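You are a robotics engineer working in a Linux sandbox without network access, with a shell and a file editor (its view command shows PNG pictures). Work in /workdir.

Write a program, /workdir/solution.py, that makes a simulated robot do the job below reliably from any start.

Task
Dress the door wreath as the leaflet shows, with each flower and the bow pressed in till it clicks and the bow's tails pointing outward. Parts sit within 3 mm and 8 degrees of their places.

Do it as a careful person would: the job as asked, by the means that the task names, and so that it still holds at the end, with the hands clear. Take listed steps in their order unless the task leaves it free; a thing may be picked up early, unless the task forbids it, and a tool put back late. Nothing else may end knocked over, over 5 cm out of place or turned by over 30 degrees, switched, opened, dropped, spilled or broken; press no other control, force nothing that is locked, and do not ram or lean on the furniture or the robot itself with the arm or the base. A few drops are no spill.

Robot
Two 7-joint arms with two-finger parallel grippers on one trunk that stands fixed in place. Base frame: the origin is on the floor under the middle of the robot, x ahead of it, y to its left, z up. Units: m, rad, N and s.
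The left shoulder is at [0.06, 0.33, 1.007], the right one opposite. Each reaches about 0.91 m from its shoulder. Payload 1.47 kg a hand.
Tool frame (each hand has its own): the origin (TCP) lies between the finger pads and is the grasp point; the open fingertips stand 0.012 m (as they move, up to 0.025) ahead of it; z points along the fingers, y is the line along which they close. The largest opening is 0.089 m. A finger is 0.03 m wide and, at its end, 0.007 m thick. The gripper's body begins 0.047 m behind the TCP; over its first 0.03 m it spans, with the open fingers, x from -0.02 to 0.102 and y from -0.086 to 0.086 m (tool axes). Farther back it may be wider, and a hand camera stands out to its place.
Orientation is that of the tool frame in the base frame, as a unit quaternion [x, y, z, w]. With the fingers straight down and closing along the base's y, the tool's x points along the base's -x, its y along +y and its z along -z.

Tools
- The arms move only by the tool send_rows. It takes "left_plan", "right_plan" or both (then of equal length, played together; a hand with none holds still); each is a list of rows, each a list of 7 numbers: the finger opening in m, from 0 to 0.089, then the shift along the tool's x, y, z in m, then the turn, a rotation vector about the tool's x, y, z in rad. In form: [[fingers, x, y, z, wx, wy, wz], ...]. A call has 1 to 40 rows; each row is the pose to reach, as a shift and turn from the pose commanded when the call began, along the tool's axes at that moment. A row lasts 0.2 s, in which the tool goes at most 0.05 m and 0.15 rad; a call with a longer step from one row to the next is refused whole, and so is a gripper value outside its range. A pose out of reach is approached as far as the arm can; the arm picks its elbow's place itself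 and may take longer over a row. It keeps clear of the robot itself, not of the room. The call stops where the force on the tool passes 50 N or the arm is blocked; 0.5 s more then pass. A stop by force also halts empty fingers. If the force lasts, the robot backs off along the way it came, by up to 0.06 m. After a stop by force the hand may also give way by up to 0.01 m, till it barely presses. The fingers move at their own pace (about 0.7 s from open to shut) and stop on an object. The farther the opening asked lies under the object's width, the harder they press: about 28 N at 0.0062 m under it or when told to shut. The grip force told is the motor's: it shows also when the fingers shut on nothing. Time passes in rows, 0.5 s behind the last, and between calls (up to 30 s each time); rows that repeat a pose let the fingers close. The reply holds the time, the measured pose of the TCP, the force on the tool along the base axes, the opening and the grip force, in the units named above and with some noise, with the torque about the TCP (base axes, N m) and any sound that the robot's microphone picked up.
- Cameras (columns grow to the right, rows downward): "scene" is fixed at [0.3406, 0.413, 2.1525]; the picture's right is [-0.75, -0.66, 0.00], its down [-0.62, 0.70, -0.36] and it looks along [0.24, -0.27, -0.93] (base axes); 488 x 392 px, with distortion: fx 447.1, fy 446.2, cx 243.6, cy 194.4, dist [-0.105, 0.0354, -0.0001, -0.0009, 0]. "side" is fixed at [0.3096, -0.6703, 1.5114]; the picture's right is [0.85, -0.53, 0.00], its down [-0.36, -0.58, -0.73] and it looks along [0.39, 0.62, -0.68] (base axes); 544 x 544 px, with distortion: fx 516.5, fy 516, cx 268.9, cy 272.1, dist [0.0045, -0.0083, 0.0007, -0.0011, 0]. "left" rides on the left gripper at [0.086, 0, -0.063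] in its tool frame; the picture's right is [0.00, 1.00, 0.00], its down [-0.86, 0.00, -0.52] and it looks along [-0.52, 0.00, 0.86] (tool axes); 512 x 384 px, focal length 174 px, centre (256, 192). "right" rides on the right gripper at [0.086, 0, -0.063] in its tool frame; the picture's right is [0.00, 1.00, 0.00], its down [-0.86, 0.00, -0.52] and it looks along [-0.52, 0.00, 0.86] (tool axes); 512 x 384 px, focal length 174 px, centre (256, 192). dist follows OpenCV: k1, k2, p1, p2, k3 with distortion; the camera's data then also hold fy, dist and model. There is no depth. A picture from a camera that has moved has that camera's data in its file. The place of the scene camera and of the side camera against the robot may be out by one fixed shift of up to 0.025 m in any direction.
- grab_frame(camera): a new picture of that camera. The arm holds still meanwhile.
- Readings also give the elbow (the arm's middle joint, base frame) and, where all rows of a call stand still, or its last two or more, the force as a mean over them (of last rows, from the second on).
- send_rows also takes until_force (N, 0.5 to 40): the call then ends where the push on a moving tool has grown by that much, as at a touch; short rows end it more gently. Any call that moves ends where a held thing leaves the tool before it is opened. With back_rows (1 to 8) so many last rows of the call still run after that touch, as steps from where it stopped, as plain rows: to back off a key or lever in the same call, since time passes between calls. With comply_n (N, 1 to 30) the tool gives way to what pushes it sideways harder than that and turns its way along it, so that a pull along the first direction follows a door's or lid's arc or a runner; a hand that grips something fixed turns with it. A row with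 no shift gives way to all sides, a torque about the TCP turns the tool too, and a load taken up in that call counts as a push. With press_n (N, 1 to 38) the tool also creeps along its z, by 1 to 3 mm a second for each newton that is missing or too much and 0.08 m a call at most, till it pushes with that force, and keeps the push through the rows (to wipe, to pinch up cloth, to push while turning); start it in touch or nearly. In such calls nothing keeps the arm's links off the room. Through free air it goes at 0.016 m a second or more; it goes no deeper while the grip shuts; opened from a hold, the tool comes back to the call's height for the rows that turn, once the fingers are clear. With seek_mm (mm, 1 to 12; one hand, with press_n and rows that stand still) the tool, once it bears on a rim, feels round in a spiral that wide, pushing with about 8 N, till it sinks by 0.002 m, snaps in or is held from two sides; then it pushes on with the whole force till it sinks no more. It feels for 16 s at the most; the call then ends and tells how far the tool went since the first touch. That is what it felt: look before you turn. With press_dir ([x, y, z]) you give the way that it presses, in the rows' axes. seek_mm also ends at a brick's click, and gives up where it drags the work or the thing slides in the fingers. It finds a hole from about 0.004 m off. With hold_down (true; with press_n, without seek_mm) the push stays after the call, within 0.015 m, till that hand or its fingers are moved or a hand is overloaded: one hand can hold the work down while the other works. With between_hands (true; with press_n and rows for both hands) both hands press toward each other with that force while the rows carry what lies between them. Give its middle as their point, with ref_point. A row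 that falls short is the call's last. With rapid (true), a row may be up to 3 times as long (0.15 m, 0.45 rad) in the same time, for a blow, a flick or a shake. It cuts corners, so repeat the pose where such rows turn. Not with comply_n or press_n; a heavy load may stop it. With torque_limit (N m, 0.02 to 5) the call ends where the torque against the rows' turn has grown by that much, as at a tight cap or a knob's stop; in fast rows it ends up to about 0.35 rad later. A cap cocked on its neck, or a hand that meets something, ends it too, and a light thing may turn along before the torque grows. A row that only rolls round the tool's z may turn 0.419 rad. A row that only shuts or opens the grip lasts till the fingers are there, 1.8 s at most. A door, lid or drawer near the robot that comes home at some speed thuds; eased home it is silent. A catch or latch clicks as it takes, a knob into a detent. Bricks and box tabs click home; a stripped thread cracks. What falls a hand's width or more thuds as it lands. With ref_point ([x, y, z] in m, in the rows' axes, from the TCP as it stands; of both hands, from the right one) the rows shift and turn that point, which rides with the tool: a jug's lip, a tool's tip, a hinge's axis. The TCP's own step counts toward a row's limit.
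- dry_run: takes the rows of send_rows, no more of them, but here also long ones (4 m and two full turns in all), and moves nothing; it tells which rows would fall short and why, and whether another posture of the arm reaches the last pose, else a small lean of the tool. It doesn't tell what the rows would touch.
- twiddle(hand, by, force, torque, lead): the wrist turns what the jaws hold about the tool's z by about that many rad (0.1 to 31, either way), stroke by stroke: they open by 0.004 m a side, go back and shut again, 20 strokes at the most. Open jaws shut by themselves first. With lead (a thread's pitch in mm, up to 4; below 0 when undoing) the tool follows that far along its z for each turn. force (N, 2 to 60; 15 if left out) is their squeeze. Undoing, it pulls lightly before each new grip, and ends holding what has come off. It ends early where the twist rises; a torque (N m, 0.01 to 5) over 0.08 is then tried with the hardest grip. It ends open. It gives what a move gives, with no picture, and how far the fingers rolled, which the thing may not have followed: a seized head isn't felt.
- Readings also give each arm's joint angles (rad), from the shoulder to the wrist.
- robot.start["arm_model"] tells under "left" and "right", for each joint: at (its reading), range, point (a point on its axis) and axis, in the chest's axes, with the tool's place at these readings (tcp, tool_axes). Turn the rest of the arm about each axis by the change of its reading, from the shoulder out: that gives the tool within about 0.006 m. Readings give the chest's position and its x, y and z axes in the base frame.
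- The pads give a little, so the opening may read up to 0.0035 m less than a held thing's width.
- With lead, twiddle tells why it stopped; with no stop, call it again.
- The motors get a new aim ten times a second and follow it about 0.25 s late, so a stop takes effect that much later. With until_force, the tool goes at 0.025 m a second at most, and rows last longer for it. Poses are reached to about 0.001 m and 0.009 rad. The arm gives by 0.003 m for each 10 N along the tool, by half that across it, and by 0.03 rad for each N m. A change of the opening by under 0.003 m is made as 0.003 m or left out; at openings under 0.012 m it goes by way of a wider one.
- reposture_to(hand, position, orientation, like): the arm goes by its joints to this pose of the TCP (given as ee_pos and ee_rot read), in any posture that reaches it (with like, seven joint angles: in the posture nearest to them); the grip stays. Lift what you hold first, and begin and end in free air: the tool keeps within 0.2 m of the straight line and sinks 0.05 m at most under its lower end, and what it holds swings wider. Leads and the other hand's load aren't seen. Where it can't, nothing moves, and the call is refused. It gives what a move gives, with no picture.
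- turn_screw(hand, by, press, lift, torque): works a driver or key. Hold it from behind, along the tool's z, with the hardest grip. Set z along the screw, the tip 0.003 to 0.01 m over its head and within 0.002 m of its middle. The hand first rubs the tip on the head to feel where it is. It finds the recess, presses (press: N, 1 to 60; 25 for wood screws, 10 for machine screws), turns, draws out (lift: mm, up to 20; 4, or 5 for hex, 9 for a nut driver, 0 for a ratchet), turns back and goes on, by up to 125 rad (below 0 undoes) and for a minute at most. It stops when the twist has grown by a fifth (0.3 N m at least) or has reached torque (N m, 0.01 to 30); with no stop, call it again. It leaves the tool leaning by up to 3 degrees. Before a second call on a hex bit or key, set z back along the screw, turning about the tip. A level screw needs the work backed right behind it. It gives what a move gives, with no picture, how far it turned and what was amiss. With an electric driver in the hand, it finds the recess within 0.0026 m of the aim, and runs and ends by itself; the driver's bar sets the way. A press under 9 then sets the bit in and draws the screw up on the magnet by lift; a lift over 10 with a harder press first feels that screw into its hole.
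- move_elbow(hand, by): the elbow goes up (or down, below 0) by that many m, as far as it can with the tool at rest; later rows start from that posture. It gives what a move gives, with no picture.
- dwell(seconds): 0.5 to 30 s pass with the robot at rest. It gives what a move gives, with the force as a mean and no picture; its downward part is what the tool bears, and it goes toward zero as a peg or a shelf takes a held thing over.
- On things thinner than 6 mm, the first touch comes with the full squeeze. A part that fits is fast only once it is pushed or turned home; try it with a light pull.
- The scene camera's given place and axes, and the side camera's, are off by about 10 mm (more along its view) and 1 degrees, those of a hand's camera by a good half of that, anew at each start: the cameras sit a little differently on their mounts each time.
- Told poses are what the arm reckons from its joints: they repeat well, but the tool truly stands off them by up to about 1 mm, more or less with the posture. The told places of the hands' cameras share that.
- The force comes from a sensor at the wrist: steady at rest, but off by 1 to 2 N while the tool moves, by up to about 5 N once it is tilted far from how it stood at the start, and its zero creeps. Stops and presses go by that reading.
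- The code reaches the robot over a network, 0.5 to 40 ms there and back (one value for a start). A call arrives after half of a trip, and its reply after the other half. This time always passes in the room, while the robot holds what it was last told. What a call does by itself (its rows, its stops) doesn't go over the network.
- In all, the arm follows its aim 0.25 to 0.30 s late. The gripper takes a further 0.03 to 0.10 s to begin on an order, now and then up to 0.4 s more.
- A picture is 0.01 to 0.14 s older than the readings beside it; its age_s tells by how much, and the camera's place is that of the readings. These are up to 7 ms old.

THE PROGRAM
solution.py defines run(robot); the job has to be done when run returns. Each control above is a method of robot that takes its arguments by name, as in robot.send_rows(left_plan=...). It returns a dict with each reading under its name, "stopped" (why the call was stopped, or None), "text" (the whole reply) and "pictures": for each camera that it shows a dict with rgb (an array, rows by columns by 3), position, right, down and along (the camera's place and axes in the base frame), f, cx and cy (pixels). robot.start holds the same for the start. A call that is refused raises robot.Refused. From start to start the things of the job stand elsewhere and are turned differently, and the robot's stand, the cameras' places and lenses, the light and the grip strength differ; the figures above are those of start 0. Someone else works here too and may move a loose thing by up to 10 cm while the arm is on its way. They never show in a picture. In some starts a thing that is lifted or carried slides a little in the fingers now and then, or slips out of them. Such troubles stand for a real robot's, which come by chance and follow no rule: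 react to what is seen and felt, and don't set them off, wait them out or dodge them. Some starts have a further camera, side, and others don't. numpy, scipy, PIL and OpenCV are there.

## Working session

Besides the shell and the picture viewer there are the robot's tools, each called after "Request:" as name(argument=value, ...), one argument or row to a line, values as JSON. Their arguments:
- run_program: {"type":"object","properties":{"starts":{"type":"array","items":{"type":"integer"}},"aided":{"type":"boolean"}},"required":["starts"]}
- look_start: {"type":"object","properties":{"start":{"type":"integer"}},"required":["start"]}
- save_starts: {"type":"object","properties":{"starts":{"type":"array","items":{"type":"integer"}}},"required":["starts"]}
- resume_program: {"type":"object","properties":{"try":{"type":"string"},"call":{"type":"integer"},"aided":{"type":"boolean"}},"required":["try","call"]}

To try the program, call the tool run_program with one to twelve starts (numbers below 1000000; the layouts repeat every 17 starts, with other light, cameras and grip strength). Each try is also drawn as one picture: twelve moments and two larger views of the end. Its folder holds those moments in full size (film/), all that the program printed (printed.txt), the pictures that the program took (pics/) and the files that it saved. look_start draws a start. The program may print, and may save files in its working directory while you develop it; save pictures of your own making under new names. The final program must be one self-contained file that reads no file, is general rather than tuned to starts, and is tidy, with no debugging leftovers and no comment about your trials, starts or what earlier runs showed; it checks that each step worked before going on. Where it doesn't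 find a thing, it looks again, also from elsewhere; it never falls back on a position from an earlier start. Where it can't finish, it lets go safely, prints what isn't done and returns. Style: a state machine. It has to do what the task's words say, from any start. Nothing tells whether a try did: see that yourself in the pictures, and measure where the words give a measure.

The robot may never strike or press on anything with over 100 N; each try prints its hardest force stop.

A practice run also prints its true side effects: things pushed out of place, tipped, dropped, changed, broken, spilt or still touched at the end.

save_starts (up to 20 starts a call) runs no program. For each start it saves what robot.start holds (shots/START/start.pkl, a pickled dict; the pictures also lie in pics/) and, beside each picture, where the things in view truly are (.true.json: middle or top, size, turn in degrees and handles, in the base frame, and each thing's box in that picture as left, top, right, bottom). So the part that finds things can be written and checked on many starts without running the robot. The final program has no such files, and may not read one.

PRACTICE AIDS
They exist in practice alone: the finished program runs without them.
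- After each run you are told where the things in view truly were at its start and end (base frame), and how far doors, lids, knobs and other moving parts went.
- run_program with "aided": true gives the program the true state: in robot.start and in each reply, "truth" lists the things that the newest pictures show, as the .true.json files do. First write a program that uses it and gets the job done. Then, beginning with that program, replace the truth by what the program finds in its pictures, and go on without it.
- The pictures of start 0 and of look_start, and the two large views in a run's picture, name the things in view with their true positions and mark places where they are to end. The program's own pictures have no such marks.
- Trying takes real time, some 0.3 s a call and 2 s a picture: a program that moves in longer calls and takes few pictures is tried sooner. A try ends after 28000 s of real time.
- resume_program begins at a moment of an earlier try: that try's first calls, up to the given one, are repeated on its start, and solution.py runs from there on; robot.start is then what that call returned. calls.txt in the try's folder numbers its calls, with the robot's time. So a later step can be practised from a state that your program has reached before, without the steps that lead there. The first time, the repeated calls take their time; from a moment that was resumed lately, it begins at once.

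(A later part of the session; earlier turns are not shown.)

View /workdir/v/m0.png

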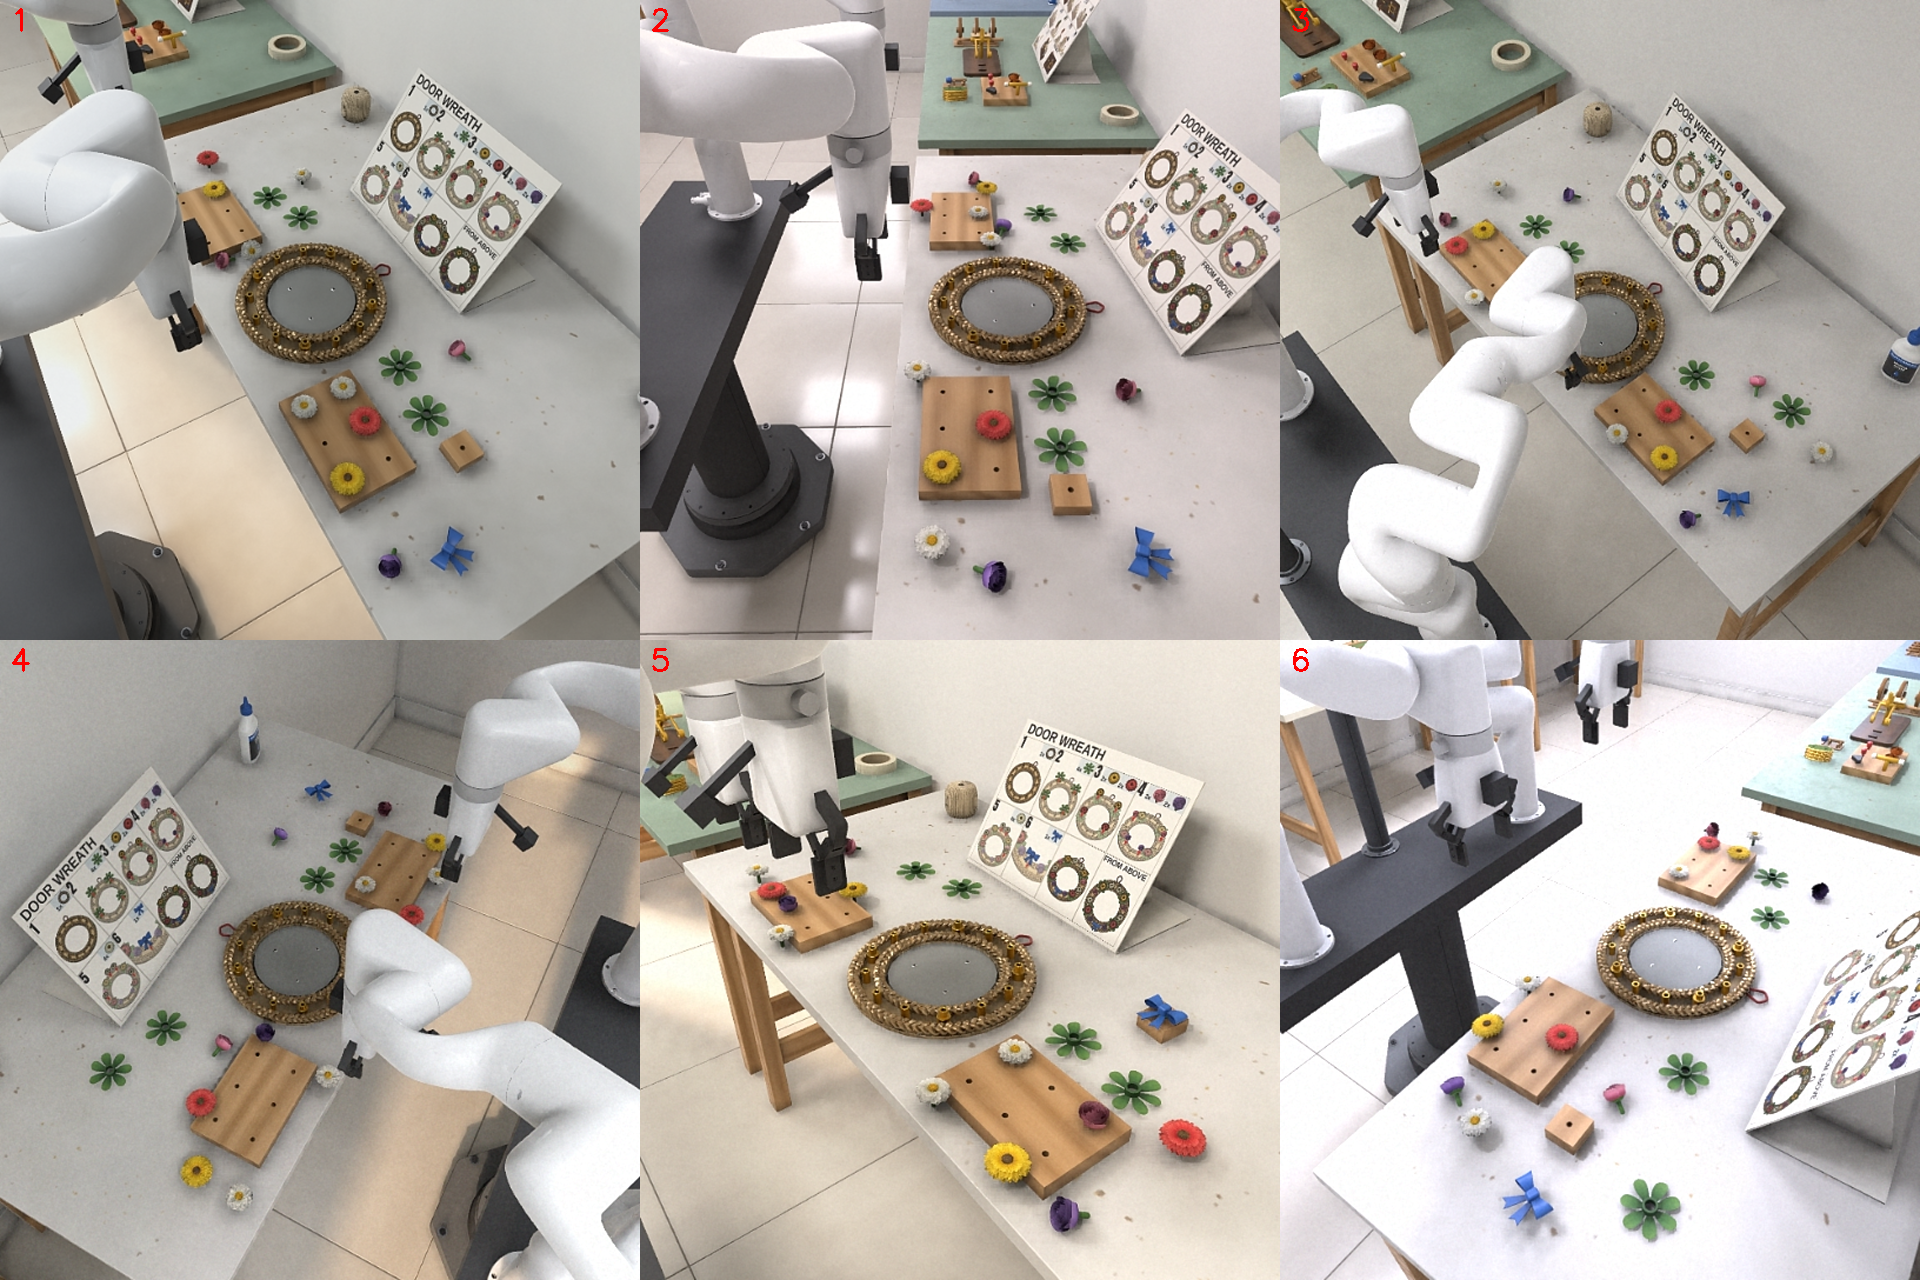

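View /workdir/v/m1.png

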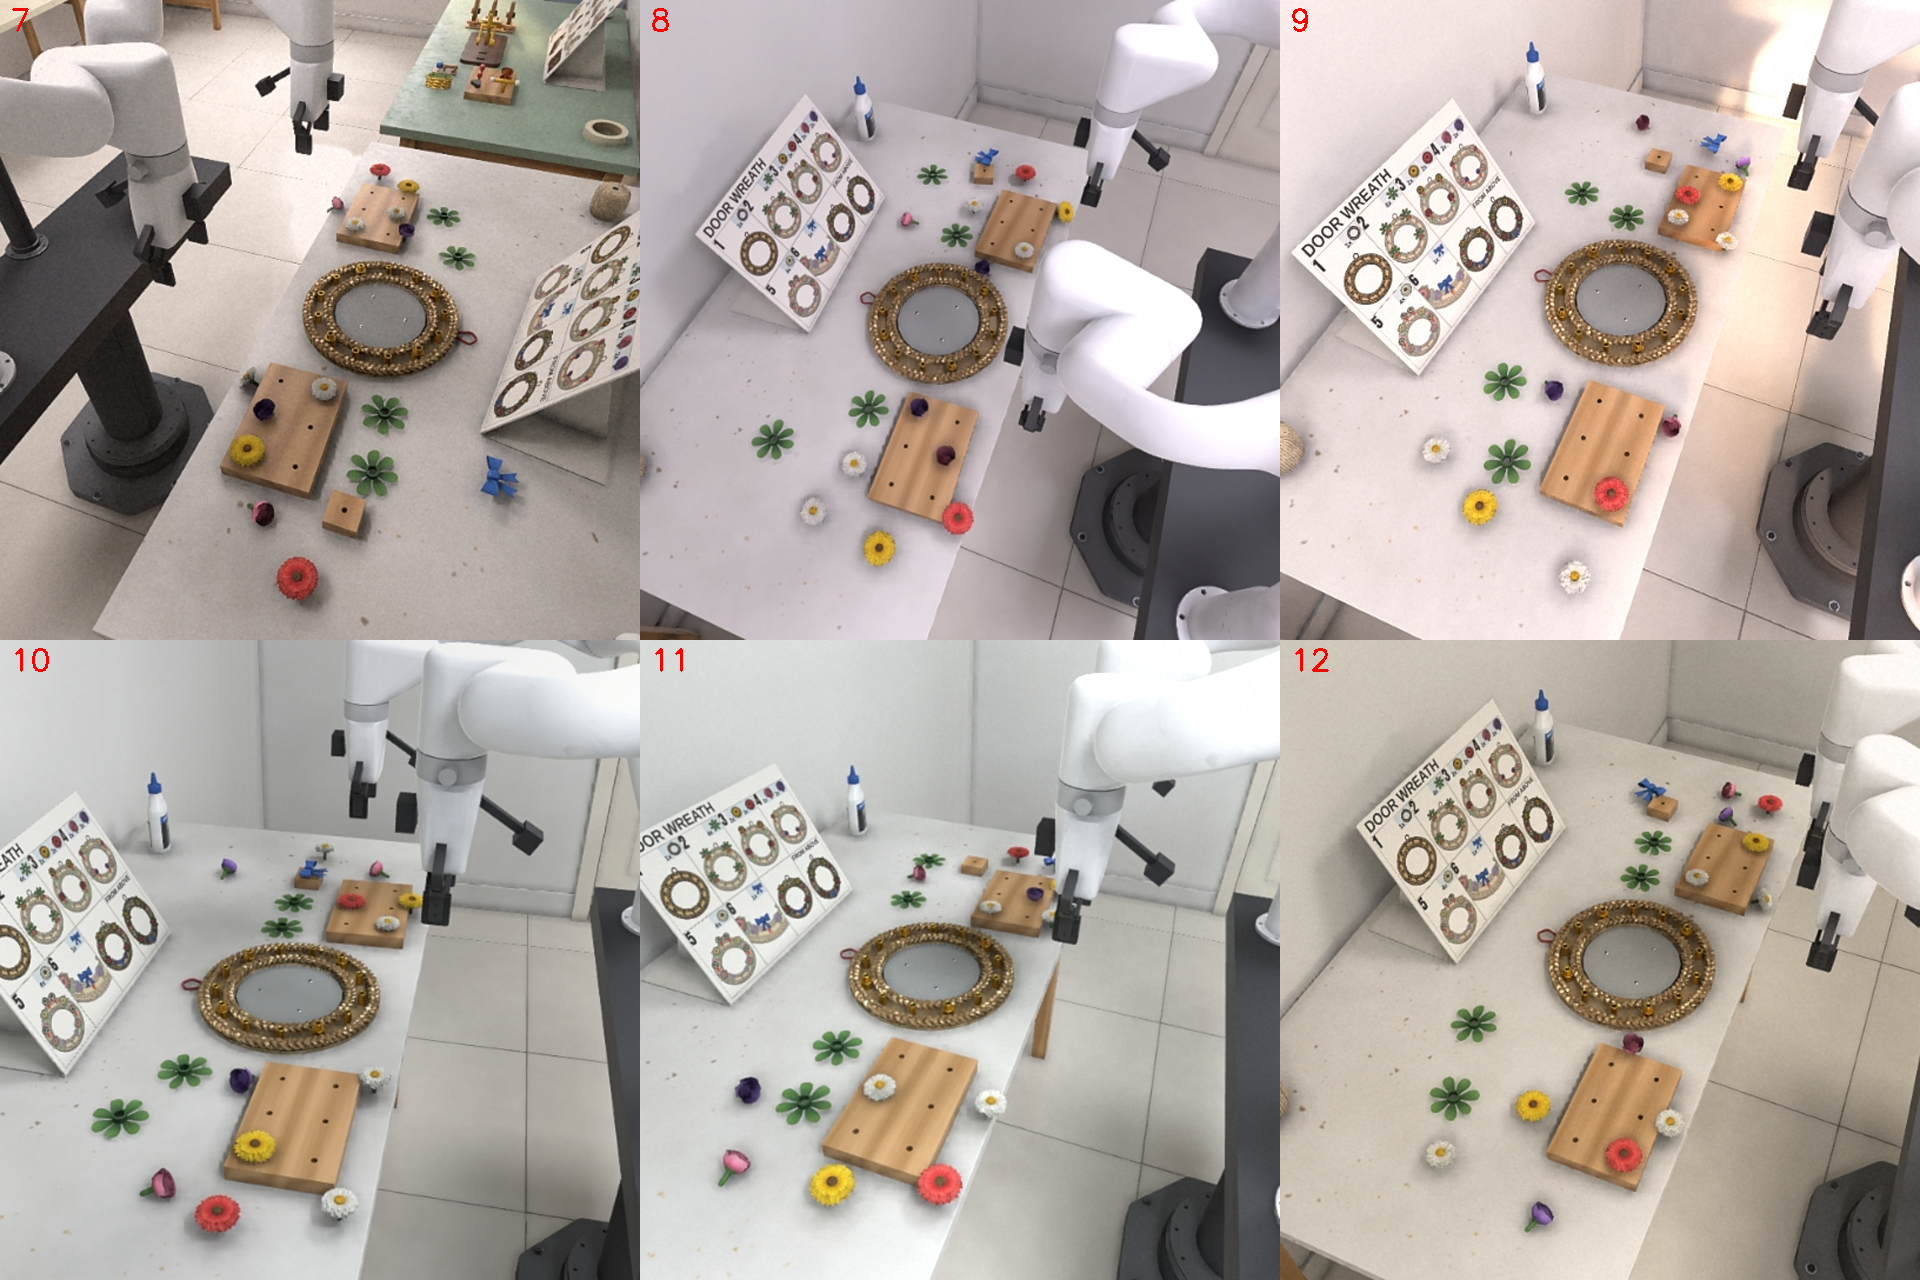

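View /workdir/v/m2.png

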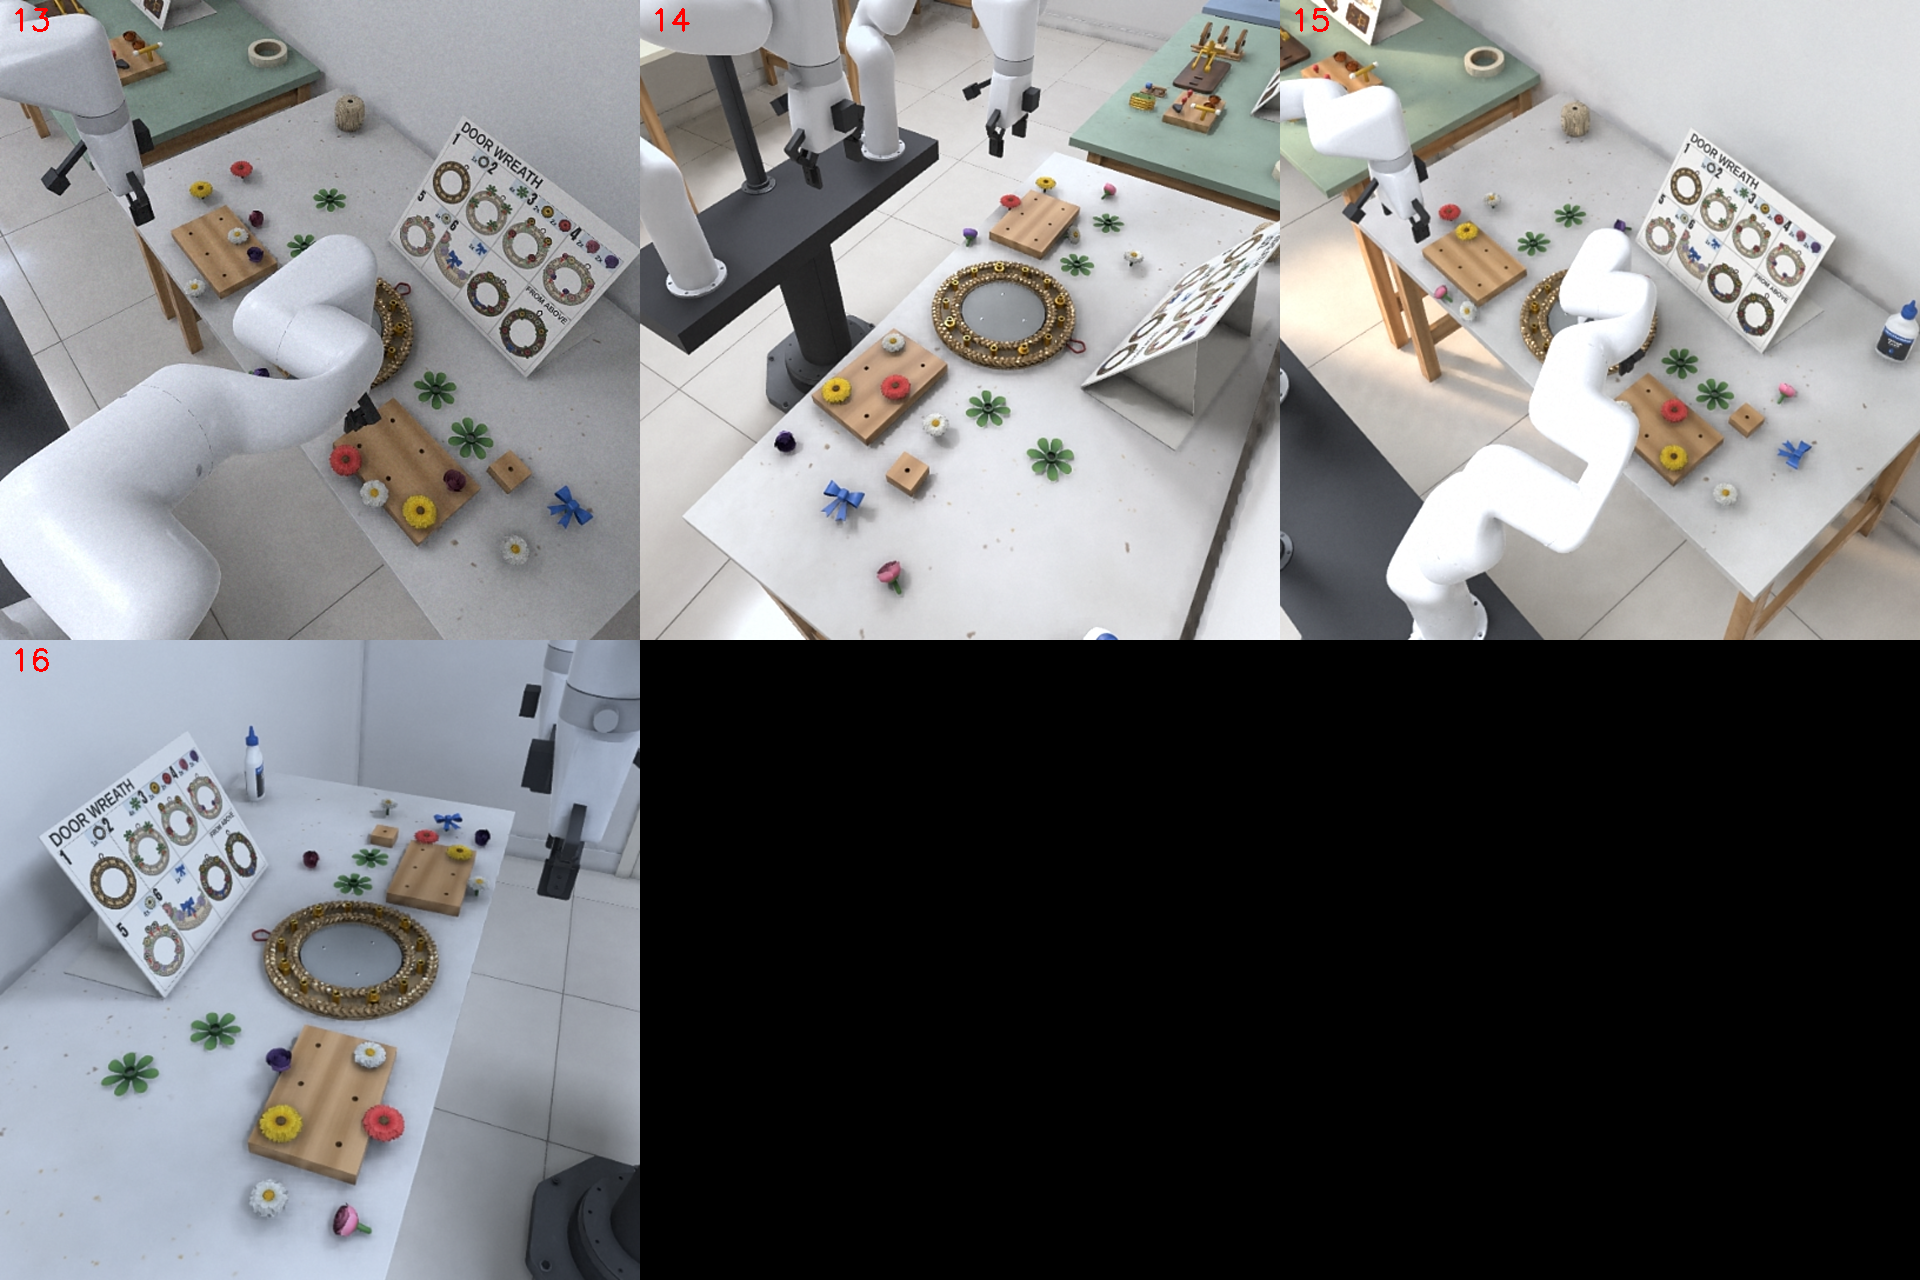

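```bash
cd /workdir && mkdir -p dev && cat > dev/base.py <<'E'
import time, pickle
import numpy as np
from scipy.spatial.transform import Rotation as Rot
np.set_printoptions(precision=4, suppress=True, linewidth=160)
DOWN = np.diag([-1.0, 1.0, -1.0])
def Rz(a): return Rot.from_rotvec([0,0,a]).as_matrix()
def Ry(a): return Rot.from_rotvec([0,a,0]).as_matrix()
def Rx(a): return Rot.from_rotvec([a,0,0]).as_matrix()
rad=np.radians
class Bot:
    def __init__(s, robot):
        s.r=robot; s.last=robot.start; s.gap={'left':0.089,'right':0.089}; s.log=[]
    def pose(s,h):
        return np.array(s.last[h+'_ee_pos']), Rot.from_quat(s.last[h+'_ee_rot']).as_matrix()
    def rows(s,h,p,R,gap,step=0.04,astep=0.12,hold=0):
        p0,R0=s.pose(h)
        d=R0.T@(np.array(p)-p0); w=Rot.from_matrix(R0.T@R).as_rotvec()
        n=int(max(1,np.ceil(np.linalg.norm(d)/step),np.ceil(np.linalg.norm(w)/astep)))
        return [[gap,*(d*min(1,k/n)).tolist(),*(w*min(1,k/n)).tolist()] for k in range(1,n+1+hold)]
    def send(s,h,rows,**kw):
        t=time.time()
        s.last=s.r.send_rows(**{h+'_plan':rows},**kw)
        s.dt=time.time()-t
        if s.last['stopped']: print('STOPPED',s.last['stopped'])
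        return s.last
    def move(s,h,p,R=None,gap=None,step=0.04,astep=0.12,hold=0,**kw):
        if R is None: R=s.pose(h)[1]
        if gap is None: gap=s.gap[h]
        s.gap[h]=gap
        return s.send(h,s.rows(h,p,R,gap,step,astep,hold),**kw)
    def err(s,h,p,R):
        p0,R0=s.pose(h); return (p0-p)*1000, np.degrees(Rot.from_matrix(R0@R.T).as_rotvec())
    def grab(s,c,tag=''):
        t=time.time()
        r=s.r.grab_frame(camera=c)
        pic=r['pictures'][c]
        s.log.append(dict(tag=tag,cam=c,pic=pic,read={k:v for k,v in r.items() if k!='pictures'}))
        return r
    def save(s,name='log.pkl'):
        pickle.dump(s.log,open(name,'wb'))
    def show(s,h,tag=''):
        l=s.last
        print(tag,'t',l['time_s'],'pos',l[h+'_ee_pos'],'F',l[h+'_contact_force'],'T',l[h+'_torque'],'gap',l[h+'_finger_gap'],'gf',l[h+'_grasp_force'],[x for x in l['text'].split('\n') if not x.startswith(('left_','right_','chest','time_s'))])
def cam_pose(target,dist,yaw,pitch):
    """tool pose so the camera looks at target from dist; pitch = tool tilt about its y"""
    R=Rz(yaw)@DOWN@Ry(pitch)
    along=R@np.array([-0.517,0,0.856])
    c=np.array(target)-along*dist
    return c-R@np.array([0.086,0,-0.063]),R
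E
cat > dev/e1.py <<'E'
def run(robot):
    b=Bot(robot)
    r=b.move('left',[0.45,0.40,1.05],DOWN); print(b.dt); print(r['text']); print(r.keys(), r['pictures'].keys())
    r=b.move('right',[0.60,0.05,1.0],DOWN); print(b.dt); print(r['text']); print(b.err('right',[0.60,0.05,1.0],DOWN))
    t=time.time(); r=b.grab('right','w0'); print(time.time()-t, r['text'])
    for tgt,d,yaw,pit in [([0.63,0.05,0.76],0.2,0,31),([0.63,0.05,0.76],0.17,90,31),([0.63,0.05,0.76],0.2,0,0),
                          ([0.90,0.05,0.86],0.30,0,-25),([0.90,-0.06,0.82],0.2,0,-20),([0.90,0.1,0.82],0.2,0,-20),([0.93,0.1,0.9],0.2,0,-20),([0.93,-0.06,0.9],0.2,0,-20)]:
        p,R=cam_pose(tgt,d,rad(yaw),rad(pit))
        print(p)
        b.move('right',p,R); print(b.dt,b.err('right',p,R),b.last['right_joint angles'],b.last['time_s'])
        b.grab('right','v')
    b.grab('side'); b.grab('scene')
    b.save()
E
cat dev/base.py dev/e1.py > solution.py; python3 -c "
import solution as s
for a in [([0.63,0.05,0.76],0.2,0,31),([0.90,0.05,0.86],0.30,0,-25),([0.90,-0.06,0.82],0.2,0,-20),([0.93,0.1,0.9],0.2,0,-20)]:
    p,R=s.cam_pose(a[0],a[1],s.rad(a[2]),s.rad(a[3])); print(p,R[:,2],R@[-0.517,0,0.856])
"
```

```text
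[0.6708 0.05   0.8617] [-0.515   0.     -0.8572] [ 0.0023  0.     -1.    ]
[0.7555 0.05   1.0064] [ 0.4226  0.     -0.9063] [ 0.8303  0.     -0.5573]
[ 0.8466 -0.06    0.9157] [ 0.342   0.     -0.9397] [ 0.7786  0.     -0.6276]
[0.8766 0.1    0.9957] [ 0.342   0.     -0.9397] [ 0.7786  0.     -0.6276]
```

```bash
cd /workdir && cat > dev/geo.py <<'E'
import numpy as np, cv2, pickle
np.set_printoptions(precision=4, suppress=True, linewidth=160)
def axes(p): return np.array([p['right'],p['down'],p['along']],float)
def ray(p,uv):
    K=np.array([[p['f'],0,p['cx']],[0,p.get('fy',p['f']),p['cy']],[0,0,1]])
    n=cv2.undistortPoints(np.array(uv,float).reshape(-1,1,2),K,np.array(p.get('dist',np.zeros(5)),float)).reshape(-1,2)
    d=np.c_[n,np.ones(len(n))]@axes(p)
    return d/np.linalg.norm(d,axis=1,keepdims=True)
def hit(p,uv,z):
    d=ray(p,uv); c=np.array(p['position']); return c+d*((z-c[2])/d[:,2])[:,None]
def tri(obs):
    A=0;b=0
    for p,uv in obs:
        d=ray(p,[uv])[0]; M=np.eye(3)-np.outer(d,d); A=A+M; b=b+M@np.array(p['position'])
    return np.linalg.solve(A,b)
def proj(p,X):
    c=(np.asarray(X,float)-np.array(p['position']))@axes(p).T
    x=c[...,0]/c[...,2]; y=c[...,1]/c[...,2]
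    if 'dist' in p:
        k1,k2,p1,p2,k3=p['dist']; r=x*x+y*y; g=1+k1*r+k2*r*r+k3*r**3
        x,y=x*g+2*p1*x*y+p2*(r+2*x*x),y*g+p1*(r+2*y*y)+2*p2*x*y
    return np.stack([x*p['f']+p['cx'],y*p.get('fy',p['f'])+p['cy']],-1)
def ortho(p,x0,x1,y0,y1,z,res):
    xs=np.arange(x1,x0,-res); ys=np.arange(y1,y0,-res)
    X,Y=np.meshgrid(xs,ys,indexing='ij')
    uv=proj(p,np.dstack([X,Y,np.full_like(X,z)])).astype(np.float32)
    return cv2.remap(p['rgb'],uv[...,0],uv[...,1],cv2.INTER_CUBIC)
def wr(name,rgb): cv2.imwrite('/workdir/v/'+name+'.png',rgb[...,::-1])
def grid(ims,n):
    h=max(i.shape[0] for i in ims); w=max(i.shape[1] for i in ims)
    out=np.zeros((h*((len(ims)+n-1)//n),w*n,3),np.uint8)
    for k,i in enumerate(ims): out[k//n*h:k//n*h+i.shape[0],k%n*w:k%n*w+i.shape[1]]=i
    return out
E
cd dev; python3 -c "
from geo import *
s=pickle.load(open('../shots/0/start.pkl','rb'))['pictures']
print(hit(s['side'],[(360,273),(262,181),(423,245)],0.74))
print(hit(s['side'],[(436,148),(315,71)],0.95),hit(s['side'],[(436,148),(315,71)],0.98))
print(hit(s['side'],[(230,274)],0.75))
ims=[]
for k in [0,1,2,3,8,14]:
    s=pickle.load(open(f'../shots/{k}/start.pkl','rb'))['pictures']
    ims.append(ortho(s['scene'],0.4,1.2,-0.8,0.8,0.75,0.0017))
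wr('a',grid(ims,2))
"
```

```text
[[ 0.9186 -0.0801  0.74  ]
 [ 0.9291  0.3441  0.74  ]
 [ 1.1037 -0.0843  0.74  ]]
[[ 1.1445 -0.0226  0.95  ]
 [ 1.1706  0.4544  0.95  ]] [[ 1.0999 -0.0572  0.98  ]
 [ 1.1246  0.3943  0.98  ]]
[[0.672  0.0594 0.75  ]]
```

View /workdir/v/a.png

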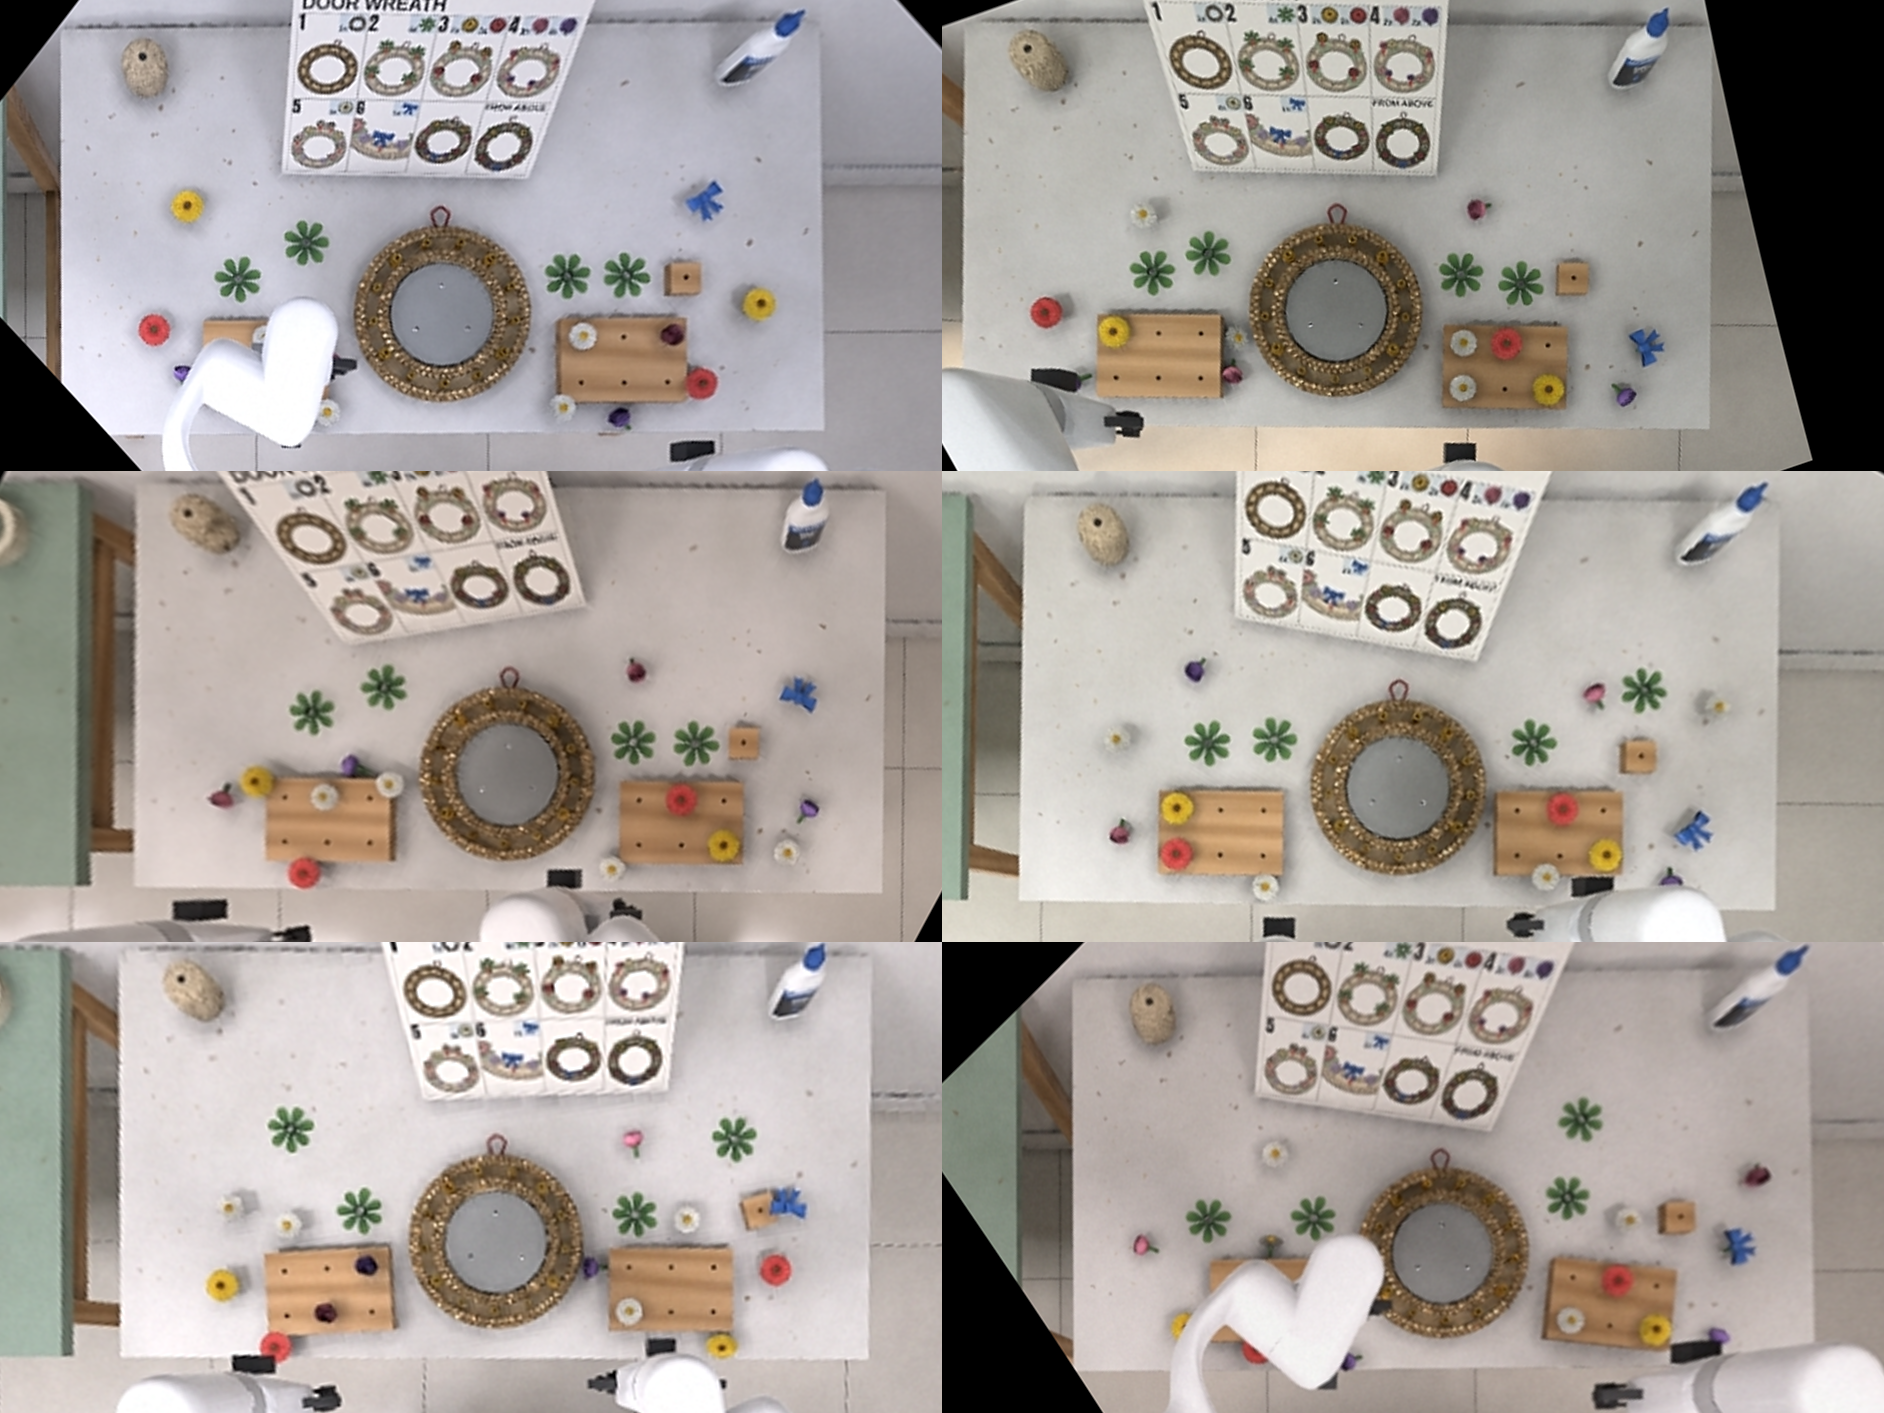

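```bash
cd /workdir && cat > dev/e1.py <<'E'
def run(robot):
    b=Bot(robot)
    r=b.move('left',[0.45,0.45,1.05],DOWN); print(b.dt); print(r['text']); print(r.keys(), r['pictures'].keys())
    r=b.move('right',[0.60,0.05,1.0],DOWN); print(b.dt); print(r['text']); print(b.err('right',[0.60,0.05,1.0],DOWN))
    t=time.time(); r=b.grab('right','w0'); print(time.time()-t, r['text'])
    for tgt,d,yaw,pit in [([0.67,0.05,0.76],0.2,0,31),([0.67,0.05,0.76],0.19,90,31),([0.67,0.05,0.76],0.2,0,0),
                          ([1.0,0.1,0.86],0.30,0,-25),([0.955,-0.03,0.79],0.2,0,-20),([0.955,0.14,0.79],0.2,0,-20),([1.02,0.1,0.9],0.2,0,-25),([0.67,0.05,0.76],0.3,0,0)]:
        p,R=cam_pose(tgt,d,rad(yaw),rad(pit))
        print(p)
        b.move('right',p,R); print(b.dt,b.err('right',p,R),b.last['right_joint angles'],b.last['time_s'])
        b.grab('right','v')
    b.grab('side'); b.grab('scene')
    b.save()
E
cat dev/base.py dev/e1.py > solution.py; python3 -c "
import solution as s
for a in [([1.0,0.1,0.86],0.30,0,-25),([0.955,-0.03,0.79],0.2,0,-20),([0.955,0.14,0.79],0.2,0,-20),([1.02,0.1,0.9],0.2,0,-25)]:
    p,R=s.cam_pose(a[0],a[1],s.rad(a[2]),s.rad(a[3])); print(p,R[:,2],R@[-0.517,0,0.856])
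"
```

```text
[0.8555 0.1    1.0064] [ 0.4226  0.     -0.9063] [ 0.8303  0.     -0.5573]
[ 0.9016 -0.03    0.8857] [ 0.342   0.     -0.9397] [ 0.7786  0.     -0.6276]
[0.9016 0.14   0.8857] [ 0.342   0.     -0.9397] [ 0.7786  0.     -0.6276]
[0.9585 0.1    0.9907] [ 0.4226  0.     -0.9063] [ 0.8303  0.     -0.5573]
```

Request:
run_program(
  starts=[0],
  aided=true,
)

```text
start 0: the program ran to its end; ended at 13 s after 21 calls; force stops 0; side effects: none; picture: runs/003_start0/film.png
truly, at the start (base frame, m): leaf collar middle [0.744, 0.395, 0.745], turned -174.0 degrees; leaf collar middle [0.805, 0.279, 0.745], turned 67.0 degrees; leaf collar middle [0.745, -0.165, 0.745], turned -26.0 degrees; leaf collar middle [0.745, -0.265, 0.745], turned 4.0 degrees; blue ribbon bow middle [0.857, -0.39, 0.759], turned -55.0 degrees; purple paper rose middle [0.495, -0.254, 0.752], turned -128.0 degrees; red paper gerbera middle [0.653, 0.537, 0.758], turned 166.0 degrees; white paper daisy middle [0.636, 0.35, 0.762], turned -90.0 degrees; pink paper rose middle [0.636, -0.322, 0.766], turned -90.0 degrees; yellow paper gerbera middle [0.688, -0.474, 0.758], turned -115.0 degrees; white paper daisy middle [0.512, 0.248, 0.758], turned 43.0 degrees; white paper daisy middle [0.636, -0.178, 0.762], turned -90.0 degrees; yellow paper gerbera middle [0.86, 0.48, 0.758], turned 69.0 degrees; pink paper rose middle [0.591, 0.24, 0.766], turned 72.0 degrees; white paper daisy middle [0.517, -0.145, 0.758], turned 72.0 degrees; red paper gerbera middle [0.556, -0.376, 0.758], turned -77.0 degrees
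truly, at the end (base frame, m): leaf collar middle [0.744, 0.395, 0.745], turned -174.0 degrees; leaf collar middle [0.805, 0.279, 0.745], turned 67.0 degrees; leaf collar middle [0.745, -0.165, 0.745], turned -26.0 degrees; leaf collar middle [0.745, -0.265, 0.745], turned 4.0 degrees; blue ribbon bow middle [0.857, -0.39, 0.759], turned -55.0 degrees; purple paper rose middle [0.495, -0.254, 0.752], turned -128.0 degrees; red paper gerbera middle [0.653, 0.537, 0.758], turned 166.0 degrees; white paper daisy middle [0.636, 0.35, 0.762], turned -90.0 degrees; pink paper rose middle [0.636, -0.322, 0.766], turned -90.0 degrees; yellow paper gerbera middle [0.688, -0.474, 0.758], turned -115.0 degrees; white paper daisy middle [0.512, 0.248, 0.758], turned 43.0 degrees; white paper daisy middle [0.636, -0.178, 0.762], turned -90.0 degrees; yellow paper gerbera middle [0.86, 0.48, 0.758], turned 69.0 degrees; pink paper rose middle [0.591, 0.24, 0.766], turned 72.0 degrees; white paper daisy middle [0.517, -0.145, 0.758], turned 72.0 degrees; red paper gerbera middle [0.556, -0.376, 0.758], turned -77.0 degrees
ight_contact_force', 'right_torque', 'right_finger_gap', 'right_grasp_force', 'right_joint angles', 'right_elbow', "left joints allow a turn about the tool's z of", 'chest position', 'chest axes', 'truth', 'pictures']) dict_keys([])
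1.091872215270996
time_s: 4.3
left_ee_pos: [0.4497, 0.4495, 1.0496]
left_ee_rot: [0.0, 1.0, 0.0, 0.0]
left_contact_force: [0.3, -0.1, 0.0]
left_torque: [0.02, 0.04, 0.0]
left_finger_gap: 0.0889
left_grasp_force: 0.0
left_joint angles: [1.248, -0.84, -1.066, 2.002, -0.71, 1.618, -2.813]
left_elbow: [0.0401, 0.5352, 1.2219]
right_ee_pos: [0.6001, 0.05, 1.0016]
right_ee_rot: [0.001, 1.0, 0.0, 0.001]
right_contact_force: [-0.1, -0.1, 0.0]
right_torque: [0.01, -0.01, 0.0]
right_finger_gap: 0.0889
right_grasp_force: 0.1
right_joint angles: [0.791, 0.778, -0.375, 0.85, 0.26, 1.548, -2.628]
right_elbow: [0.2428, -0.173, 1.1811]
right joints allow a turn about the tool's z of: [5.934, -0.524]
chest position: [-0.0002, -0.0001, 1.0071]
chest axes: [[1.0, 0.0, 0.0], [0.0, 1.0, 0.0], [0.0, 0.0, 1.0]]
(array([0.1, 0. , 1.6]), array([ 0.    , -0.1146, -0.1146]))
0.49238014221191406 taken
[0.7108 0.05   0.8617]
0.4360494613647461 (array([-98.4124,   0.6   , 120.1928]), array([  0.2043, -27.216 ,   0.3036])) [0.648, 1.021, -0.253, 0.442, 0.253, 1.745, -2.604] 5.1
[0.67   0.0908 0.8517]
0.6787593364715576 (array([-57.8   , -40.9352, 127.1929]), array([ 21.2008, -21.0365, -87.3748])) [0.644, 1.038, -0.25, 0.419, 0.25, 1.758, -2.608] 6.7
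[0.6526 0.05   0.8682]
0.503533124923706 (array([-0.3,  0.8,  3.6]), array([ 0.3438, -0.1146,  0.    ])) [0.682, 1.025, -0.272, 0.78, 0.241, 1.356, -2.656] 7.8
[0.8555 0.1    1.0064]
0.53741455078125 (array([-183.0707,  -45.6   , -124.9395]), array([ 0.    , 22.4794,  0.    ])) [0.616, 1.229, -0.26, 0.375, 0.222, 1.511, -2.618] 8.9
[ 0.9016 -0.03    0.8857]
0.3684816360473633 (array([-226.7428,   81.9   ,   -3.6236]), array([ 0.1132, 17.2503,  0.02  ])) [0.613, 1.223, -0.258, 0.384, 0.222, 1.504, -2.625] 9.6
[0.9016 0.14   0.8857]
0.386929988861084 (array([-226.2428,  -87.2   ,   -3.4236]), array([ 0.2065, 17.1358,  0.1532])) [0.611, 1.23, -0.253, 0.37, 0.216, 1.506, -2.621] 10.3
[0.9585 0.1    0.9907]
0.4097580909729004 (array([-281.3029,  -48.    , -108.5089]), array([ 0.0875, 21.5633,  0.1374])) [0.606, 1.251, -0.253, 0.333, 0.211, 1.517, -2.62] 11.1
[0.6009 0.05   0.9538]
0.5668892860412598 (array([ 0. , -0.6,  1.2]), array([ 0.2292, -0.1146,  0.    ])) [0.763, 0.737, -0.271, 1.04, 0.185, 1.382, -2.616] 12.5
```

```bash
cd /workdir && ls -R runs/003_start0 | head -70; cat runs/003_start0/calls.txt; head -c 2500 runs/003_start0/printed.txt; cd dev; python3 -c "
from geo import *
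L=pickle.load(open('../runs/003_start0/log.pkl','rb'))
wr('a',grid([cv2.resize(L[k]['pic']['rgb'][::-1,::-1],None,fx=1.9,fy=1.9,interpolation=cv2.INTER_CUBIC) for k in (0,3,7,8)],2))
print(L[3]['read']['truth'][:2] if isinstance(L[3]['read']['truth'],list) else L[3]['read']['truth'])
"
```

```text
runs/003_start0:
calls.txt
film
film.png
log.pkl
pics
printed.txt
solution.py

runs/003_start0/film:
00_0s.png
01_0s.png
02_5s.png
03_5s.png
04_5s.png
05_10s.png
06_10s.png
07_13s.png
08_13s.png
09_13s.png
10_13s.png
11_13s.png

runs/003_start0/pics:
000_left.json
000_left.png
000_right.json
000_right.png
000_scene.json
000_scene.png
000_side.json
000_side.png
003_right.json
003_right.png
006_right.json
006_right.png
008_right.json
008_right.png
010_right.json
010_right.png
012_right.json
012_right.png
014_right.json
014_right.png
017_right.json
017_right.png
019_right.json
019_right.png
021_right.json
021_right.png
022_side.json
022_side.png
023_scene.json
023_scene.png
1 1.4 s send_rows
2 4.3 s send_rows
3 4.3 s grab_frame
4 5.1 s send_rows
5 5.1 s grab_frame
6 6.7 s send_rows
7 6.7 s grab_frame
8 7.8 s send_rows
9 7.8 s grab_frame
10 8.9 s send_rows
11 8.9 s grab_frame
12 9.6 s send_rows
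13 9.6 s grab_frame
14 10.3 s send_rows
15 10.3 s grab_frame
16 11.1 s send_rows
17 11.1 s grab_frame
18 12.5 s send_rows
19 12.5 s grab_frame
20 12.6 s grab_frame
21 12.6 s grab_frame
0.5771217346191406
time_s: 1.4
left_ee_pos: [0.4491, 0.4494, 1.0495]
left_ee_rot: [0.001, 1.0, 0.0, 0.002]
left_contact_force: [0.2, -0.7, 0.5]
left_torque: [0.09, 0.02, 0.0]
left_finger_gap: 0.0889
left_grasp_force: 0.1
left_joint angles: [1.244, -0.843, -1.063, 2.007, -0.712, 1.614, -2.813]
left_elbow: [0.0388, 0.5361, 1.221]
right_ee_pos: [0.3699, -0.1306, 1.0851]
right_ee_rot: [0.001, 1.0, 0.0, 0.0]
right_contact_force: [-0.1, 0.0, 0.0]
right_torque: [0.0, -0.02, 0.0]
right_finger_gap: 0.0889
right_grasp_force: 0.1
right_joint angles: [1.049, -0.405, -0.379, 2.066, -0.148, 1.456, -2.424]
right_elbow: [0.0421, -0.4009, 1.2951]
left joints allow a turn about the tool's z of: [0.524, -6.283]
chest position: [-0.0001, -0.0002, 1.0071]
chest axes: [[1.0, 0.0001, -0.0001], [-0.0001, 1.0, 0.0001], [0.0001, -0.0001, 1.0]]
dict_keys(['stopped', 'text', 'time_s', 'left_ee_pos', 'left_ee_rot', 'left_contact_force', 'left_torque', 'left_finger_gap', 'left_grasp_force', 'left_joint angles', 'left_elbow', 'right_ee_pos', 'right_ee_rot', 'right_contact_force', 'right_torque', 'right_finger_gap', 'right_grasp_force', 'right_joint angles', 'right_elbow', "left joints allow a turn about the tool's z of", 'chest position', 'chest axes', 'truth', 'pictures']) dict_keys([])
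1.091872215270996
time_s: 4.3
left_ee_pos: [0.4497, 0.4495, 1.0496]
left_ee_rot: [0.0, 1.0, 0.0, 0.0]
left_contact_force: [0.3, -0.1, 0.0]
left_torque: [0.02, 0.04, 0.0]
left_finger_gap: 0.0889
left_grasp_force: 0.0
left_joint angles: [1.248, -0.84, -1.066, 2.002, -0.71, 1.618, -2.813]
left_elbow: [0.0401, 0.5352, 1.2219]
right_ee_pos: [0.6001, 0.05, 1.0016]
right_ee_rot: [0.001, 1.0, 0.0, 0.001]
right_contact_force: [-0.1, -0.1, 0.0]
right_torque: [0.01, -0.01, 0.0]
right_finger_gap: 0.0889
right_grasp_force: 0.1
right_joint angles: [0.791, 0.778, -0.375, 0.85, 0.26, 1.548, -2.628]
right_elbow: [0.2428, -0.173, 1.1811]
right joints allow a turn about the tool's z of: [5.934, -0.524]
chest position: [-0.0002, -0.0001, 1.0071]
chest axes: [[1.0, 0.0, 0.0], [0.0, 1.0, 0.0], [0.0, 0.0, 1.0]]
(array([0.1, 0. , 1.6]), array([ 0.    , -0.1146, -0.1146]))
0.49238014221191406 taken
[0.7108 0.05   0.8617]
0.4360494613647461 (array([-98.4124,   0.6   , 120.1928]), array([  0.2043, -27.216 ,   0.3036])) [0.648, 1.021, -0.253, 0.442, 0.253, 1.745, -2.604] 5.1
[0.67   0.0908 0.8517]
0.6787593364715576 (array([-57.8   , -40.9352, 127.1929]), array([ 21.2008, -21.0365, -87.3748])) [0.644, 1.038, -0.25, 0.419, 0.25, 1.[{'name': 'leaf collar', 'centre': [0.744, 0.395, 0.745], 'size': [0.078, 0.074, 0.01], 'yaw': -174.0, 'tilt': 0, 'foot_top_z': [0.74, 0.75]}, {'name': 'leaf collar', 'centre': [0.805, 0.279, 0.745], 'size': [0.078, 0.074, 0.01], 'yaw': 67.0, 'tilt': 0, 'foot_top_z': [0.74, 0.75]}]
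```

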